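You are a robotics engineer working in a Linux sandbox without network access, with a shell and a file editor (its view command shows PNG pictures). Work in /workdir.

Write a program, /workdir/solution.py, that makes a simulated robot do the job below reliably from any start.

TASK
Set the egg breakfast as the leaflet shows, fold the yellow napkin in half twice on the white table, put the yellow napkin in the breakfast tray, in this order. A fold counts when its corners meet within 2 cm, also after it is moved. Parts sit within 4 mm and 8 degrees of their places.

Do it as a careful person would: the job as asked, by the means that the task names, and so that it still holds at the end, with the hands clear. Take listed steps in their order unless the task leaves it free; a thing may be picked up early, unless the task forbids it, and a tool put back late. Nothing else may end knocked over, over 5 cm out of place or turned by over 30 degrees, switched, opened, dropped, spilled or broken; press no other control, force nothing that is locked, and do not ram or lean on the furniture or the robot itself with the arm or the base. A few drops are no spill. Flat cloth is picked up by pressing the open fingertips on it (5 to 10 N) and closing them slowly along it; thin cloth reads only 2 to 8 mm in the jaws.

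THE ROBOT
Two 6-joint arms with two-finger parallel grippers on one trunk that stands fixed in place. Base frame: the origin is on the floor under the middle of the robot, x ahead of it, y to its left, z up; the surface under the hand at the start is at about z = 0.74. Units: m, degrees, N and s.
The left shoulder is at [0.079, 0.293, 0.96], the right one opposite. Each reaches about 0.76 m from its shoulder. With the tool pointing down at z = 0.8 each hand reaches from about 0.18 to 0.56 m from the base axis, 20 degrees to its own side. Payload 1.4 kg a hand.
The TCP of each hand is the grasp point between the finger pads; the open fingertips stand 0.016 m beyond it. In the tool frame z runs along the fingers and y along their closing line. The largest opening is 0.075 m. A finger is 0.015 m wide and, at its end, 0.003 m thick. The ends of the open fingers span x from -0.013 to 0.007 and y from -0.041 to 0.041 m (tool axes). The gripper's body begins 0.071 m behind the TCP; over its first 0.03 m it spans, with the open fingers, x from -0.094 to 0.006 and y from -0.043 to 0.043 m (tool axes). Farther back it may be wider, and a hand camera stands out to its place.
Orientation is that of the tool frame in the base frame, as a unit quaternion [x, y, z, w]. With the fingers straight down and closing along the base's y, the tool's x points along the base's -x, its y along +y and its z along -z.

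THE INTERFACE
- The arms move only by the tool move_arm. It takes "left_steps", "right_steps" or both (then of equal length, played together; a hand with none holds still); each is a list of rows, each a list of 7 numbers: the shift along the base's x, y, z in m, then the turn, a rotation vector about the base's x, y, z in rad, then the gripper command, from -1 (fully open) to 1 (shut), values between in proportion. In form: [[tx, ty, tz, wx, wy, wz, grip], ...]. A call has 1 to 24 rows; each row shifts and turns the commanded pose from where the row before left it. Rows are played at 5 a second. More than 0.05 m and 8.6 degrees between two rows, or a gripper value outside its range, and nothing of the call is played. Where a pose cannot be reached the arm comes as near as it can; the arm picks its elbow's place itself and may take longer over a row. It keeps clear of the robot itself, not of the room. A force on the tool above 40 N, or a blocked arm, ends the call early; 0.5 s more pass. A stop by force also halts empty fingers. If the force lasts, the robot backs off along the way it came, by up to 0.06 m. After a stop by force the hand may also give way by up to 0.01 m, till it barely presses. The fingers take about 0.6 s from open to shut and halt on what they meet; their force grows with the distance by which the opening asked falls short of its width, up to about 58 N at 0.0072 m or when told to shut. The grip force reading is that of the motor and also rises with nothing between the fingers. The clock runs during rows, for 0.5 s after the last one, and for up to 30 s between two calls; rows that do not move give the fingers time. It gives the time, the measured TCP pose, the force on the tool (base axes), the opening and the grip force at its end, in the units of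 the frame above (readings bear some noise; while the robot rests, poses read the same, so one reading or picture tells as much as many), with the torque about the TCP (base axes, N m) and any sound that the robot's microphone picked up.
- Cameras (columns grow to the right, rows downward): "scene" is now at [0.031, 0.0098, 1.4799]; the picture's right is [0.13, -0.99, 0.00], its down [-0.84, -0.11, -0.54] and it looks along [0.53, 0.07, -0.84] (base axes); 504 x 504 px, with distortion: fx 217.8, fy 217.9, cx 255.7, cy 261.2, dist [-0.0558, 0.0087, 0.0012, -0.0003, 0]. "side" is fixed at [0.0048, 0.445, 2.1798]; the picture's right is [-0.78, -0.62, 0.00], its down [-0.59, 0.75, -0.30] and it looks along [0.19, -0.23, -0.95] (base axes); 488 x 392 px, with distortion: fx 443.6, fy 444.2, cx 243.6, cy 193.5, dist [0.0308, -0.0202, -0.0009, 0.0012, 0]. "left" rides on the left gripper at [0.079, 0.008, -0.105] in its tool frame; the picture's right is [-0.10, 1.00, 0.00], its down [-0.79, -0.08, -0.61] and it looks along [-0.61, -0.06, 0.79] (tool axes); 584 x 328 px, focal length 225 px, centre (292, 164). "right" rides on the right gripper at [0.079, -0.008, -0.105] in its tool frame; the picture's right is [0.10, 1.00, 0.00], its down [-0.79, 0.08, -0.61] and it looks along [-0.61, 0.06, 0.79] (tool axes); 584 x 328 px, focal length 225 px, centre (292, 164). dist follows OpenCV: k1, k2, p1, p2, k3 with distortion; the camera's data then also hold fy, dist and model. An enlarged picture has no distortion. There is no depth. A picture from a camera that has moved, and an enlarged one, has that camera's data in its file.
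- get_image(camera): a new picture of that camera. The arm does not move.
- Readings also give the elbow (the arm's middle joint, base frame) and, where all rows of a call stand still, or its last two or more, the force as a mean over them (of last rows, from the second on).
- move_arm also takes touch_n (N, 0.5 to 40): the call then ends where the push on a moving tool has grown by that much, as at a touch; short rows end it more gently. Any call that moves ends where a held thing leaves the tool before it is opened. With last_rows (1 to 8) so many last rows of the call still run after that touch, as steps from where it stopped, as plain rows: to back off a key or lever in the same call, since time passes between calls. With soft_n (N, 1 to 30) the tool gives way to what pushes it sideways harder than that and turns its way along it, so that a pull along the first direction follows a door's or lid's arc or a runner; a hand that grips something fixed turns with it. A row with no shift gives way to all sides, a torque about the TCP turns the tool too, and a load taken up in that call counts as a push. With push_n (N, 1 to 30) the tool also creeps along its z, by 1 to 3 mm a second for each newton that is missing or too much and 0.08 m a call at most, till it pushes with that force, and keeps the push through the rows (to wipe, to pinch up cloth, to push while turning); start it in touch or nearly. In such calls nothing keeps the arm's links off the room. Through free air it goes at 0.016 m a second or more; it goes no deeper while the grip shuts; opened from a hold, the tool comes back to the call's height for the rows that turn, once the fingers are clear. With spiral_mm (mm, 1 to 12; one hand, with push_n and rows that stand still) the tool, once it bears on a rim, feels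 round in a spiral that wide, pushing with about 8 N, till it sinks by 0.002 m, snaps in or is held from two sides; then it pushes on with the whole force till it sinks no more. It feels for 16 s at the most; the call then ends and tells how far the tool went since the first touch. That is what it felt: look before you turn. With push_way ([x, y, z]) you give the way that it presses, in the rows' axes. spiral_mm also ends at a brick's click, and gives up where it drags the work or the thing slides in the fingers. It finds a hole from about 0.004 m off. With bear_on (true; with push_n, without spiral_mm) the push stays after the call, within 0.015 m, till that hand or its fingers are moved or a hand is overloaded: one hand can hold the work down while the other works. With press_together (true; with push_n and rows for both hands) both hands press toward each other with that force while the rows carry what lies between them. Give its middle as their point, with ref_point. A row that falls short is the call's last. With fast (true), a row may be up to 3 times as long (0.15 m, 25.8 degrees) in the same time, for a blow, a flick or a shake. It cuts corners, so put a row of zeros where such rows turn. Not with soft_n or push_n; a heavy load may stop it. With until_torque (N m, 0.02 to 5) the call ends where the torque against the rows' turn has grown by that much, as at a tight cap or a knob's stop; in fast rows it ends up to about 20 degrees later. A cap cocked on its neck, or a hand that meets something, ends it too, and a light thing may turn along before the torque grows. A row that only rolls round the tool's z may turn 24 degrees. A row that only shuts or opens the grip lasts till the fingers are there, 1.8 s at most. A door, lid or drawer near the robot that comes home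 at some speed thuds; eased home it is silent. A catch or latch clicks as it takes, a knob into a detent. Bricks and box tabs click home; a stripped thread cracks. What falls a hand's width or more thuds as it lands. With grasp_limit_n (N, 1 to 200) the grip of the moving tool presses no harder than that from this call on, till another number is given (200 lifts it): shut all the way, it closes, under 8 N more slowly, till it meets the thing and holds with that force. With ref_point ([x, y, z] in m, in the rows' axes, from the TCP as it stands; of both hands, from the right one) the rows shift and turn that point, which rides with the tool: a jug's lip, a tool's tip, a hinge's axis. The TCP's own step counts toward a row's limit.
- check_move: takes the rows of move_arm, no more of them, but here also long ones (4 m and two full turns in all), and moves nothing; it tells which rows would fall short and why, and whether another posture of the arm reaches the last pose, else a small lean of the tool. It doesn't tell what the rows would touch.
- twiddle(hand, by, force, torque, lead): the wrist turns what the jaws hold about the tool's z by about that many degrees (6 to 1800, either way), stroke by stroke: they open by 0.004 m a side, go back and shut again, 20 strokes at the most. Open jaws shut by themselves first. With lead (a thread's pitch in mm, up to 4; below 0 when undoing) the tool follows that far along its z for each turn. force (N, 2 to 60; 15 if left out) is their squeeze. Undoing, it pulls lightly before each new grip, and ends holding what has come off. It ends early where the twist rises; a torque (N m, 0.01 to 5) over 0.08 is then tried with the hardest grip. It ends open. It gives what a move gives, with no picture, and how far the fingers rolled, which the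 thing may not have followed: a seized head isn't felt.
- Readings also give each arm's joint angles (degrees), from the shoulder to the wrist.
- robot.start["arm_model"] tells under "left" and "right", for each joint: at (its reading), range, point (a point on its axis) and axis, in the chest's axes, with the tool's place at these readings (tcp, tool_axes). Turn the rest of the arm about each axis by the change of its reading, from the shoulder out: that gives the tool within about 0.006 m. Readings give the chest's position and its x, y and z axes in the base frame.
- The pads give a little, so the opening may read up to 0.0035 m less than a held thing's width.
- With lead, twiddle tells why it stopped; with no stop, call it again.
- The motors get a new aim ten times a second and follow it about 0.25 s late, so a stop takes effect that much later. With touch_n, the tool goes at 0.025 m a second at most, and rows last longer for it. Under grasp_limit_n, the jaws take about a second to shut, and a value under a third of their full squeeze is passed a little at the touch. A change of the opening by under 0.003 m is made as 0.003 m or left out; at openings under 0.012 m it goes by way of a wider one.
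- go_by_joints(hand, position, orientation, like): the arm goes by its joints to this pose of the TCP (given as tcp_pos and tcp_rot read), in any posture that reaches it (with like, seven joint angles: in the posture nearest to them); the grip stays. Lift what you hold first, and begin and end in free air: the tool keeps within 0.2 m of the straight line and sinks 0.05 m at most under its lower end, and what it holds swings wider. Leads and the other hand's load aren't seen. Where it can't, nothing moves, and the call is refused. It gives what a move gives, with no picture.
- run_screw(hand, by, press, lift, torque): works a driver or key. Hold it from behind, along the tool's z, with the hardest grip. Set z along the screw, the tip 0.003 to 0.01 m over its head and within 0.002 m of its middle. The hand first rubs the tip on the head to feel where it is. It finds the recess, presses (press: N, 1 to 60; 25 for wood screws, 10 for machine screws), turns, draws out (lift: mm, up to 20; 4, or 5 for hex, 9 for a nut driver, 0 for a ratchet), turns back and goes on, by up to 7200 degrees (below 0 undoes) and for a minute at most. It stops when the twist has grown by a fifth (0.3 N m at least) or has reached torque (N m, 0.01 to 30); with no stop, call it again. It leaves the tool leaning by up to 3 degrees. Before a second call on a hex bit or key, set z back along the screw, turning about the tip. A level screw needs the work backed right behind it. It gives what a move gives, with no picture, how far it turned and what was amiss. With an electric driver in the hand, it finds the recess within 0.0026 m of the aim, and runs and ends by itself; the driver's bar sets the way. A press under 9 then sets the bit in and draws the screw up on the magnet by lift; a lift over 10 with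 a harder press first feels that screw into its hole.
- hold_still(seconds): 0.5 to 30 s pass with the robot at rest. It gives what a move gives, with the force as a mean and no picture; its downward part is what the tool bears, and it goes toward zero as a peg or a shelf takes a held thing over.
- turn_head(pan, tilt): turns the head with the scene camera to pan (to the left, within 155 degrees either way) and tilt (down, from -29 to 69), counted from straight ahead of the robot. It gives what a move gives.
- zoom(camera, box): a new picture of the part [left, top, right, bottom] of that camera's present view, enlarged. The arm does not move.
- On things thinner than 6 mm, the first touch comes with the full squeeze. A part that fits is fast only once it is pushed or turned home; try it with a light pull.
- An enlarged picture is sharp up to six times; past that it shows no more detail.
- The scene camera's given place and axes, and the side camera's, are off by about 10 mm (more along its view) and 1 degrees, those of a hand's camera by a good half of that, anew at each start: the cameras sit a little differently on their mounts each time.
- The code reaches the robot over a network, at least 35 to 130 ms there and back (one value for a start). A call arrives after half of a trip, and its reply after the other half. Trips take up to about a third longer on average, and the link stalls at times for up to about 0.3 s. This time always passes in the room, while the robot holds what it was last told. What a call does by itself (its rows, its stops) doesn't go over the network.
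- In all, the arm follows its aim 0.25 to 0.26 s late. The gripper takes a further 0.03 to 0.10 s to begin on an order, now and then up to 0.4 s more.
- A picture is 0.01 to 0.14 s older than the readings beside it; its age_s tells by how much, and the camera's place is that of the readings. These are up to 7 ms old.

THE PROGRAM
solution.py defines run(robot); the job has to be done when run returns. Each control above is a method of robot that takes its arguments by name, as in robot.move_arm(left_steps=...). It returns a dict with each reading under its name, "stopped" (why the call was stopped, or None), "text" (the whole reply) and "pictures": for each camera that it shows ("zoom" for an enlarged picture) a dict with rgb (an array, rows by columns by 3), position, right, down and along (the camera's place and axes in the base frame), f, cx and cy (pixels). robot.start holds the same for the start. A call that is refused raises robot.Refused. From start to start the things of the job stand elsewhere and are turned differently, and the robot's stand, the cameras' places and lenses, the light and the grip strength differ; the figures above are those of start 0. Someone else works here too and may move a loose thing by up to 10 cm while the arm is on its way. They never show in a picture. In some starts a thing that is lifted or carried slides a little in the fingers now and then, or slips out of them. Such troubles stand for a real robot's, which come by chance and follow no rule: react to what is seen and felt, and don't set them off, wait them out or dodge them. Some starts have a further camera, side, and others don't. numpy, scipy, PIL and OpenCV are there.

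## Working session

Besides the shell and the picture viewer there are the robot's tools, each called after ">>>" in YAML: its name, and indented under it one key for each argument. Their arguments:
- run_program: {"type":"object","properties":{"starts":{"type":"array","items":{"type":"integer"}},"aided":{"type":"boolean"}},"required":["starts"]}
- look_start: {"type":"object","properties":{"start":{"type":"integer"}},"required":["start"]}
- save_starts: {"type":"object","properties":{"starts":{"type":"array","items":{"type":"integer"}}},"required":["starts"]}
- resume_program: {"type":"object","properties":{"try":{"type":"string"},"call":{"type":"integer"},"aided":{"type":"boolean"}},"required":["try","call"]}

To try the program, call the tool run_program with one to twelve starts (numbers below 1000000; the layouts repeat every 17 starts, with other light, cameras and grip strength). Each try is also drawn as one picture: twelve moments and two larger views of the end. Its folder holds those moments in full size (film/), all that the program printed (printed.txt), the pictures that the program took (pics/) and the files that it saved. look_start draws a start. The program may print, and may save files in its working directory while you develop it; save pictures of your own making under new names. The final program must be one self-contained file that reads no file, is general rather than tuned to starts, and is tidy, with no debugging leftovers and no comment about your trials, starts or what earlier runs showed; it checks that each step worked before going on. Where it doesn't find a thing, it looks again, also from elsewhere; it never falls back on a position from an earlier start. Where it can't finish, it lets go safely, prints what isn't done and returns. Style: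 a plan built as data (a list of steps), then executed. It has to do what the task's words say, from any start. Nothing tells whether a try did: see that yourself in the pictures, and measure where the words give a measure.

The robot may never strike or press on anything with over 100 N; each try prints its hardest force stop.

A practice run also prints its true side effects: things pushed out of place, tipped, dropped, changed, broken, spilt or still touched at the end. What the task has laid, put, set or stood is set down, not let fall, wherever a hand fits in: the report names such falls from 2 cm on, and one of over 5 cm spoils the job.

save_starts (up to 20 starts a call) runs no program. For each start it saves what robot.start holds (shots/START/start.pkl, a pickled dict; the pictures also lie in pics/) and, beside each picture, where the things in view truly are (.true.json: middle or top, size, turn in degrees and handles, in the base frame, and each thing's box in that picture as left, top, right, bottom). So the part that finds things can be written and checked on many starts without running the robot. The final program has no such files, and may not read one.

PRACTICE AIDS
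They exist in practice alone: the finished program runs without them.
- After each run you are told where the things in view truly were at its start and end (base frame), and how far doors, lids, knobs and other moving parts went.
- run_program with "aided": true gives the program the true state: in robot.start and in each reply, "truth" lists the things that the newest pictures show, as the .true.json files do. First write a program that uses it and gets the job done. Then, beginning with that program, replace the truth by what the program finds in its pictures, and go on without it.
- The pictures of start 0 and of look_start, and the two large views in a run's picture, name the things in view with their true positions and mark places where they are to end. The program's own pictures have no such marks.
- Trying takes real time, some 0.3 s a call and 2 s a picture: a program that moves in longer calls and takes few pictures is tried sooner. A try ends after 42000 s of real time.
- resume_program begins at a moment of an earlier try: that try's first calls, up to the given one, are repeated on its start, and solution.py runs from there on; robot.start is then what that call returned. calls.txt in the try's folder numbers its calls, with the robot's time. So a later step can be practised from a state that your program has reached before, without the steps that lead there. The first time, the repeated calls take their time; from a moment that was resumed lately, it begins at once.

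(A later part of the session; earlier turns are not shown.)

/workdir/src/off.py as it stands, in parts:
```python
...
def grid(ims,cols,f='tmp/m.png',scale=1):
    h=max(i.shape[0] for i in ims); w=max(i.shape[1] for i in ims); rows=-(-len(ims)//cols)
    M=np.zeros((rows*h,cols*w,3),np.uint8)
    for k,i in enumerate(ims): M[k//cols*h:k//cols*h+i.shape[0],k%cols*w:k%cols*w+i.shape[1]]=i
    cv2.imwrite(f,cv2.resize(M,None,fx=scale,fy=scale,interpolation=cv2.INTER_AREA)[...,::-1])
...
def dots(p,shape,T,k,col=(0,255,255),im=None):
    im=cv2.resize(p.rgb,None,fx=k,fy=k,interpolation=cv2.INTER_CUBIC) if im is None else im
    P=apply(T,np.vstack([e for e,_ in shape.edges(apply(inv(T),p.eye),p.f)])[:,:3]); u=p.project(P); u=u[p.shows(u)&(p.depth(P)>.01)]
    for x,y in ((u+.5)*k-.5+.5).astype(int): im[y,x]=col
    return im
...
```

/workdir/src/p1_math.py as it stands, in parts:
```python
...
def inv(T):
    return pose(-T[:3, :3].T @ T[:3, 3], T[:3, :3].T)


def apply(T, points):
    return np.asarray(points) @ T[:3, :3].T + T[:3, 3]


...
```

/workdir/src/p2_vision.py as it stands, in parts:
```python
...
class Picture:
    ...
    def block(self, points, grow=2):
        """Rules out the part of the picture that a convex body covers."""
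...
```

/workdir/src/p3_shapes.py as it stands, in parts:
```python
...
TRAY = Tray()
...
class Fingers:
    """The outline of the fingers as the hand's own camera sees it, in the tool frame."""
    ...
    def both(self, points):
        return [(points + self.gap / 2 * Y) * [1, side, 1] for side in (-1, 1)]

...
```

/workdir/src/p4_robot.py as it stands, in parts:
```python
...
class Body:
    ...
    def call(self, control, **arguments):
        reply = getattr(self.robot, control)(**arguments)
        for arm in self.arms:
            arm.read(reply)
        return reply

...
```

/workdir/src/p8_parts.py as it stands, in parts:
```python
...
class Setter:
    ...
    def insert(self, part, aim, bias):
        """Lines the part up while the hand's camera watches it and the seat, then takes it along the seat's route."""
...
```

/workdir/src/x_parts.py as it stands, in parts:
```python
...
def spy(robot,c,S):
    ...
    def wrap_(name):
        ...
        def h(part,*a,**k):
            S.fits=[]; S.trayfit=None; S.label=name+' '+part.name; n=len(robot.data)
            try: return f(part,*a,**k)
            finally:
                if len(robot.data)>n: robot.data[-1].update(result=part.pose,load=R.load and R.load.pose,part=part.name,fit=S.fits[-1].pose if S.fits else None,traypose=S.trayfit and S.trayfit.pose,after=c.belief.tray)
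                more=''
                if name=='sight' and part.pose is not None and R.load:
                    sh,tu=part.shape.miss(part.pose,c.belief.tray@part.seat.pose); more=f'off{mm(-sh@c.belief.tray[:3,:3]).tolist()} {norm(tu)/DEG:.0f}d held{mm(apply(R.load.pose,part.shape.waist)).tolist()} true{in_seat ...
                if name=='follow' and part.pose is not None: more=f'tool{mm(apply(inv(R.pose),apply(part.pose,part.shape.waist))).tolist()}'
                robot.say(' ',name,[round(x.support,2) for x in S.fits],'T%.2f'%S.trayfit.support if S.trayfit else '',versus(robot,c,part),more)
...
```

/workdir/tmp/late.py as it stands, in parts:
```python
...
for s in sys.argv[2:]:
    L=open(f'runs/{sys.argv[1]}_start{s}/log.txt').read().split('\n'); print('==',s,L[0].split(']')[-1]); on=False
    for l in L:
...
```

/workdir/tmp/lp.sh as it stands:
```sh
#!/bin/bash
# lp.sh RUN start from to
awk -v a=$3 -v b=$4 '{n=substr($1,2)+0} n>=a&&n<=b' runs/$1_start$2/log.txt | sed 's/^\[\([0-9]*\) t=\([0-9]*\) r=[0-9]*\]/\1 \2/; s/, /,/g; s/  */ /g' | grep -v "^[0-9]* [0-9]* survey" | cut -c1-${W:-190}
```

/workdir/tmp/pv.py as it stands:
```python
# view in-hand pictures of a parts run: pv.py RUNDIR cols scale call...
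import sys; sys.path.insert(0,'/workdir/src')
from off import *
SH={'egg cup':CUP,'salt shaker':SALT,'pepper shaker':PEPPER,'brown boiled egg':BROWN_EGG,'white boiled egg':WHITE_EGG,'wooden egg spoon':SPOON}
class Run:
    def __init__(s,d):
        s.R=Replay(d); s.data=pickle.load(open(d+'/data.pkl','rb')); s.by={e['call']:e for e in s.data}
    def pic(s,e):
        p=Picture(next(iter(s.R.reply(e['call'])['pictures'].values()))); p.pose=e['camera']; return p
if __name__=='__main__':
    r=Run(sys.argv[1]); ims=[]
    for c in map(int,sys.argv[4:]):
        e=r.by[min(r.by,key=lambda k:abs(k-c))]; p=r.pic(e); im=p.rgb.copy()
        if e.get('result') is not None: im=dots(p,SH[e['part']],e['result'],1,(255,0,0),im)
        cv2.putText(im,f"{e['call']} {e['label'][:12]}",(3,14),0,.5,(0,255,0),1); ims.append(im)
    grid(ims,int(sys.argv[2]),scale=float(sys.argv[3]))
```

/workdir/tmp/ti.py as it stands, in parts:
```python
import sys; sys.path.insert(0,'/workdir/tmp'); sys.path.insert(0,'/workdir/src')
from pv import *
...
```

```bash
cd /workdir && W=165 tmp/lp.sh 026 94 166 215 | sed 's/held\[/h[/'; echo; W=165 tmp/lp.sh 026 98 140 250 | sed 's/held\[/h[/'
```

```text
167 231 inspect [0.92,0.92,0.24,0.26,0.32,0.35] err[0.1,0.2,2.4] tilt 1/0 
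169 235 follow [0.91] err[1.0,-0.4,2.5] tilt 1/0 tool[-0.1,-3.0,21.4]
171 236 follow [0.88] err[1.0,-0.6,2.5] tilt 1/0 tool[-0.2,-0.1,10.7]
172 238 picked gap 41.3 tilt 42 q [-25,29,130,-24,-2,4] place q [23,64,53,19,1,2] 
176 246 sight [0.87] T0.64 err[-1.9,3.2,-1.7] tilt 0/1 off[-1.9,0.4,20.6] 0d h[1.3,-0.3,11.5] true[0.0,-3.0,22.2]
179 248 sight [0.67,0.68] T0.66 err[-1.8,3.4,-1.7] tilt 0/1 off[-0.6,-1.6,8.5] 0d h[1.1,-0.1,11.1] true[1.1,-5.0,10.3]
182 250 sight [0.0,0.64] T0.64 err[-2.1,2.8,-13.7] tilt 2/2 off[-1.4,2.6,-13.5] 2d h[9.7,0.5,20.3] true[0.9,-1.0,0.3] IN
185 252 sight [0.4,0.7] T0.66 err[-3.8,7.0,-7.1] tilt 21/3 off[-6.3,12.3,3.0] 21d h[0.5,0.3,19.3] true[2.1,-3.9,8.3]
185 252 TROUBLE the right arm cannot reach there ([2.1,-3.9,8.3],3,82)
190 266 == brown boiled egg
197 283 inspect [0.92,0.92,0.23,0.23,0.27,0.3] err[5.1,2.5,2.6] tilt 1/0 
199 286 follow [0.91] err[3.3,2.6,2.8] tilt 1/0 tool[2.7,3.1,21.3]
201 288 follow [0.89] err[3.3,2.3,2.4] tilt 1/0 tool[-0.1,2.3,9.2]
203 289 follow [0.88] err[3.3,2.4,2.9] tilt 1/0 tool[-0.1,0.2,9.3]
204 291 picked gap 41.3 tilt 42 q [-25,28,131,-24,-1,2] place q [23,64,53,19,1,2] 
208 298 sight [0.89] T0.59 err[-1.3,1.1,-0.7] tilt 0/1 off[-3.0,-4.9,23.5] 0d h[0.5,-0.3,9.7] true[-1.8,-6.1,24.2]
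211 300 sight [0.57,0.58] T0.60 err[-1.4,1.6,-0.3] tilt 0/2 off[2.5,-0.4,7.9] 0d h[0.1,-0.0,9.1] true[4.0,-1.8,8.3]
214 302 sight [0.69,0.74] T0.61 err[-1.0,1.3,-0.2] tilt 1/1 off[2.8,2.7,14.0] 1d h[0.6,-0.1,9.6] true[3.8,1.2,14.2]

142 231 sight [0.36,0.41] T0.83 err[-0.8,0.9,-16.0] tilt 2/18 off[0.7,2.4,6.2] 2d h[8.4,0.4,19.3] true[0.7,2.2,22.2]
145 232 sight [0.29,0.35] T0.83 err[-2.8,2.7,-17.2] tilt 0/20 off[-2.3,2.1,9.1] 0d h[10.6,1.0,18.9] true[0.6,-0.8,26.2]
148 234 sight [0.35,0.34] T0.81 err[-2.0,0.4,-16.4] tilt 1/20 off[1.5,-5.1,13.8] 1d h[8.9,0.3,19.6] true[3.4,-4.9,30.2]
151 235 sight [0.38,0.4] T0.83 err[-2.6,2.1,-16.3] tilt 0/20 off[-2.1,2.3,10.9] 0d h[9.2,0.9,18.7] true[0.6,0.2,27.2]
154 238 sight [0.29,0.28] T0.84 err[-1.4,1.2,-15.7] tilt 1/21 off[1.3,4.7,-1.4] 1d h[8.4,0.7,19.1] true[2.7,3.1,14.2] IN
157 240 sight [0.41,0.4] T0.82 err[-1.6,2.0,-16.4] tilt 1/21 off[2.2,6.8,16.9] 1d h[8.6,0.5,19.7] true[3.8,4.1,33.2]
160 241 sight [0.32,0.36] T0.81 err[-1.2,0.9,-16.2] tilt 0/21 off[0.2,-1.0,10.1] 0d h[8.2,0.5,19.1] true[1.6,-1.8,26.2]
163 243 sight [0.39,0.38] T0.83 err[-1.0,2.3,-16.4] tilt 1/21 off[-1.4,1.8,-1.2] 1d h[8.6,0.9,19.0] true[-0.4,-0.8,15.2] IN
167 247 check [0.77] T0.75 err[1.4,-0.4,0.4] tilt 16/22 
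167 247 RESULT brown boiled egg False [0.6,-0.8,0.3] 22 87 tray [0.408,-0.109]
167 247 == brown boiled egg
170 252 follow [0.64,0.66] err[-1.3,-0.1,1.4] tilt 21/22 tool[7.8,-0.4,68.3]
172 255 follow [0.71,0.71] err[0.6,0.3,1.4] tilt 20/22 tool[0.1,2.2,22.0]
174 257 follow [0.71,0.69] err[0.2,0.3,2.0] tilt 20/22 tool[1.2,-1.3,9.3]
175 259 picked gap 41.3 tilt 8 q [32,13,133,31,-6,-5] place q [24,-3,150,11,5,-8] 
178 262 sight [0.87] T0.81 err[0.8,0.7,0.3] tilt 0/2 off[-0.5,2.1,22.6] 0d h[1.0,0.1,9.2] true[-1.3,1.3,22.2]
181 264 sight [0.84] T0.83 err[0.5,0.7,0.4] tilt 0/3 off[-1.0,-0.1,10.6] 0d h[1.1,0.1,9.0] true[-1.4,-0.7,10.3]
184 266 sight [0.0,0.5] T0.83 err[-0.4,2.5,-13.7] tilt 2/3 off[-1.2,2.9,-14.4] 2d h[8.0,0.1,20.8] true[-1.3,1.3,-0.7] IN
187 268 sight [0.47,0.7] T0.81 err[3.2,-2.0,-8.8] tilt 22/3 off[9.1,-10.9,12.6] 22d h[-1.2,0.4,17.9] true[-0.4,0.2,19.2]
190 271 sight [0.64,0.62] T0.80 err[1.3,-0.4,-7.9] tilt 1/24 off[2.1,-3.5,13.4] 1d h[-1.2,0.7,17.7] true[0.5,-2.8,21.2]
193 272 sight [0.63,0.67] T0.80 err[0.7,-0.3,-7.7] tilt 0/24 off[1.5,-2.2,10.6] 0d h[-1.2,0.6,17.8] true[0.6,-1.8,18.2]
196 274 sight [0.5,0.54] T0.79 err[0.2,0.5,-8.6] tilt 0/24 off[0.7,-1.4,-2.4] 0d h[-0.7,0.6,18.2] true[0.6,-1.8,6.3] IN
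200 278 check [0.55] T0.76 err[-1.0,2.8,-0.5] tilt 4/24 
200 278 RESULT brown boiled egg True [0.6,-1.8,0.3] 24 84 tray [0.408,-0.109]
200 278 == white boiled egg
203 284 inspect [0.88,0.88,0.37,0.32,0.34,0.36] err[-0.8,3.5,0.2] tilt 0/0 
205 287 follow [0.76,0.77] err[-1.0,3.8,-0.7] tilt 0/0 tool[4.9,-1.3,22.0]
207 289 follow [0.7,0.71] err[-0.7,3.5,-0.6] tilt 0/0 tool[2.4,-0.1,10.1]
208 291 picked gap 41.3 tilt 29 q [-4,25,125,-1,1,3] place q [51,12,136,2,5,-4] 
211 297 sight [0.91] T0.68 err[1.1,-1.0,0.6] tilt 2/1 off[-3.7,6.0,18.9] 2d h[2.7,0.1,10.1] true[-4.1,6.5,18.2]
214 298 sight [0.82] T0.67 err[0.7,-0.2,0.8] tilt 0/0 off[-0.8,1.2,10.1] 0d h[2.8,0.2,9.9] true[-1.2,1.4,9.3]
217 300 sight [0.0,0.55] T0.68 err[-0.3,1.1,-11.8] tilt 1/0 off[-1.2,1.2,-11.5] 1d h[10.0,0.4,19.2] true[-1.3,0.4,0.3] IN
220 302 sight [0.52,0.74] T0.65 err[3.2,-1.3,-4.0] tilt 18/1 off[6.7,-2.5,13.7] 18d h[1.8,0.5,15.7] true[-4.2,3.5,16.2]
223 305 sight [0.63,0.64] T0.63 err[0.4,-1.1,-1.4] tilt 0/19 off[-1.8,0.5,12.8] 0d h[2.0,0.5,15.1] true[-2.2,1.4,14.2]
226 308 sight [0.26,0.43] T0.65 err[0.8,-0.8,-4.1] tilt 0/18 off[0.6,-0.6,-3.8] 0d h[2.8,0.5,16.9] true[-0.3,0.4,0.3] IN
229 310 sight [0.65,0.64] T0.62 err[0.7,-1.3,-1.5] tilt 0/19 off[-0.6,0.2,16.7] 0d h[1.9,0.6,15.5] true[-1.2,1.4,18.2]
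232 311 sight [0.66,0.76] T0.64 err[-0.3,-0.5,-0.6] tilt 4/18 off[2.9,-2.3,12.7] 4d h[2.9,0.4,13.3] true[1.7,-0.7,13.2]
235 313 sight [0.64,0.68] T0.63 err[0.3,-1.0,-2.0] tilt 3/22 off[-1.1,1.2,9.3] 3d h[1.9,0.6,15.5] true[-0.2,1.4,11.3]
238 315 sight [0.26,0.4] T0.65 err[0.6,-0.8,-4.1] tilt 0/19 off[0.2,-0.4,-3.8] 0d h[2.7,0.6,17.1] true[-0.3,0.4,0.3] IN
241 317 sight [0.62,0.65] T0.65 err[1.1,-1.0,-1.4] tilt 0/19 off[-0.3,-0.5,15.8] 0d h[1.9,0.6,15.3] true[-1.3,0.4,17.2]
244 318 sight [0.58,0.71] T0.64 err[-0.4,-0.7,0.2] tilt 2/19 off[-0.6,0.0,10.5] 2d h[3.1,0.4,12.9] true[-1.2,1.4,10.3]
247 321 sight [0.55,0.36] T0.64 err[-0.9,-0.4,-0.3] tilt 0/22 off[-1.3,1.1,3.0] 0d h[3.3,0.4,12.9] true[-0.2,1.4,3.3] IN
```

```bash
cd /workdir && cat > tmp/pw.py <<'E'
# view in-hand pictures with anchor (green), result (red), blocked (dim): pw.py cols scale RUNDIR:call...
import sys; sys.path.insert(0,'/workdir/tmp'); sys.path.insert(0,'/workdir/src')
from pv import *
def fingers(p,e):
    fg=Fingers(e['gap'])
    for q in fg.both(fg.HULL)+fg.both(fg.ROOT): p.block(apply(e['tool'],q),4*p.f/225)
if __name__=='__main__':
    ims=[]; runs={}
    for a in sys.argv[4:]:
        s,c=a.split(':'); r=runs.setdefault(s,None) or Run(f'runs/{sys.argv[1]}_start{s}'); runs[s]=r
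        e=r.by[min(r.by,key=lambda k:abs(k-int(c)))]; p=r.pic(e); im=p.rgb.copy()
        if e['hand']: fingers(p,e); im[p.blocked>0]=im[p.blocked>0]*.6+[0,0,60]
        if e.get('part'):
            if e['load0'] is not None: im=dots(p,SH[e['part']],e['tool']@e['anchor'],1,(0,255,0),im)
            if e.get('traypose') is not None:
                p.pose=e['after']@inv(e['traypose'])@p.pose; im=dots(p,TRAY,e['after'],1,(0,255,255),im)
            if e['result'] is not None: im=dots(p,SH[e['part']],e['result'],1,(255,0,0),im)
        cv2.putText(im,f"{s} {e['call']} {e['label'][:12]}",(3,14),0,.5,(0,255,0),1); ims.append(im)
    grid(ims,int(sys.argv[2]),scale=float(sys.argv[3]))
E
python3 tmp/pw.py 026 2 1.2 94:179 94:182 98:214 98:217 94:42 94:141
```

```text
(no output)
```

View /workdir/tmp/m.png

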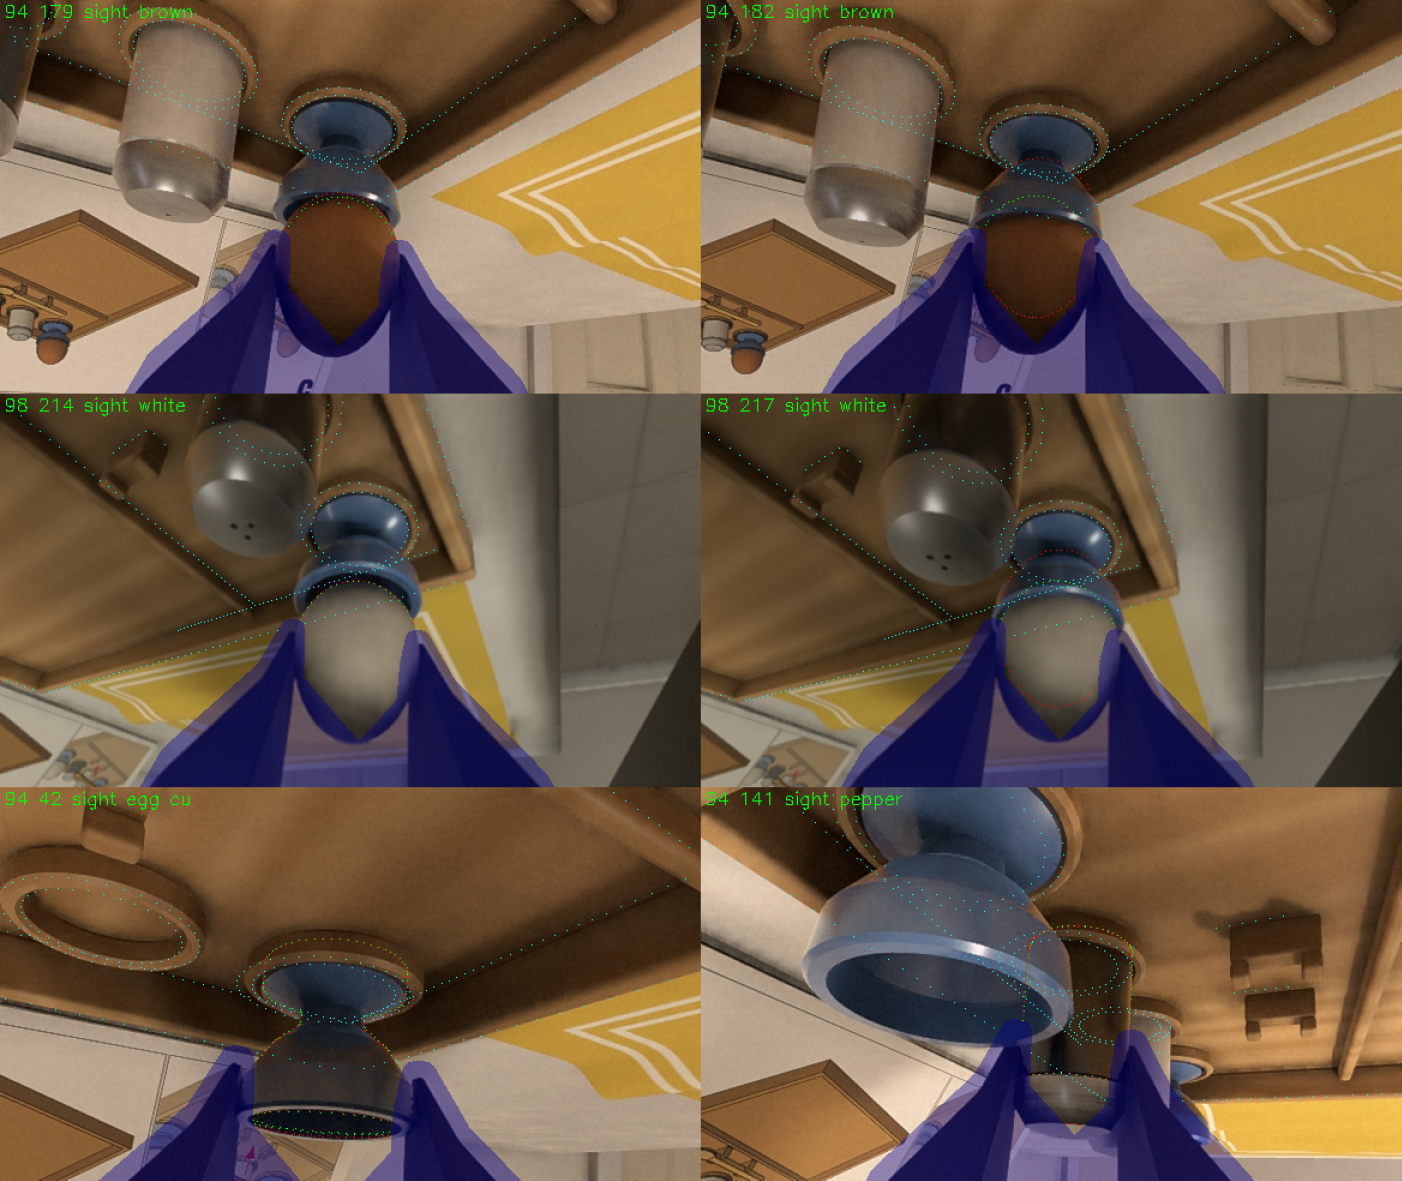

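```bash
cd /workdir && ls && wc -l src/*.py
```

```text
build.sh
lab
mont.py
old
pics
runs
shots
solution.py
src
start0
tmp
tmp2
    34 src/dev.py
    25 src/e1.py
    21 src/e10.py
    51 src/e11.py
    38 src/e12.py
    17 src/e13.py
    18 src/e14.py
    19 src/e15.py
    14 src/e16.py
    22 src/e17.py
    53 src/e18.py
    66 src/e19.py
    22 src/e2.py
    68 src/e20.py
    26 src/e21.py
    22 src/e22.py
    14 src/e23.py
    31 src/e3.py
    23 src/e4.py
    23 src/e5.py
    22 src/e6.py
    22 src/e7.py
    52 src/e8.py
    34 src/e9.py
    52 src/exp_base.py
    32 src/kin.py
    78 src/off.py
   141 src/p1_math.py
   258 src/p2_vision.py
   270 src/p3_shapes.py
   275 src/p4_robot.py
   115 src/p5_belief.py
    67 src/p6_find.py
   126 src/p7_cell.py
   459 src/p8_parts.py
    78 src/vis0.py
   119 src/x_cloth.py
    88 src/x_cone.py
   106 src/x_f2.py
    56 src/x_f3.py
   105 src/x_face.py
    30 src/x_flap.py
   130 src/x_fold.py
    68 src/x_parts.py
   107 src/x_two.py
  3497 total
```

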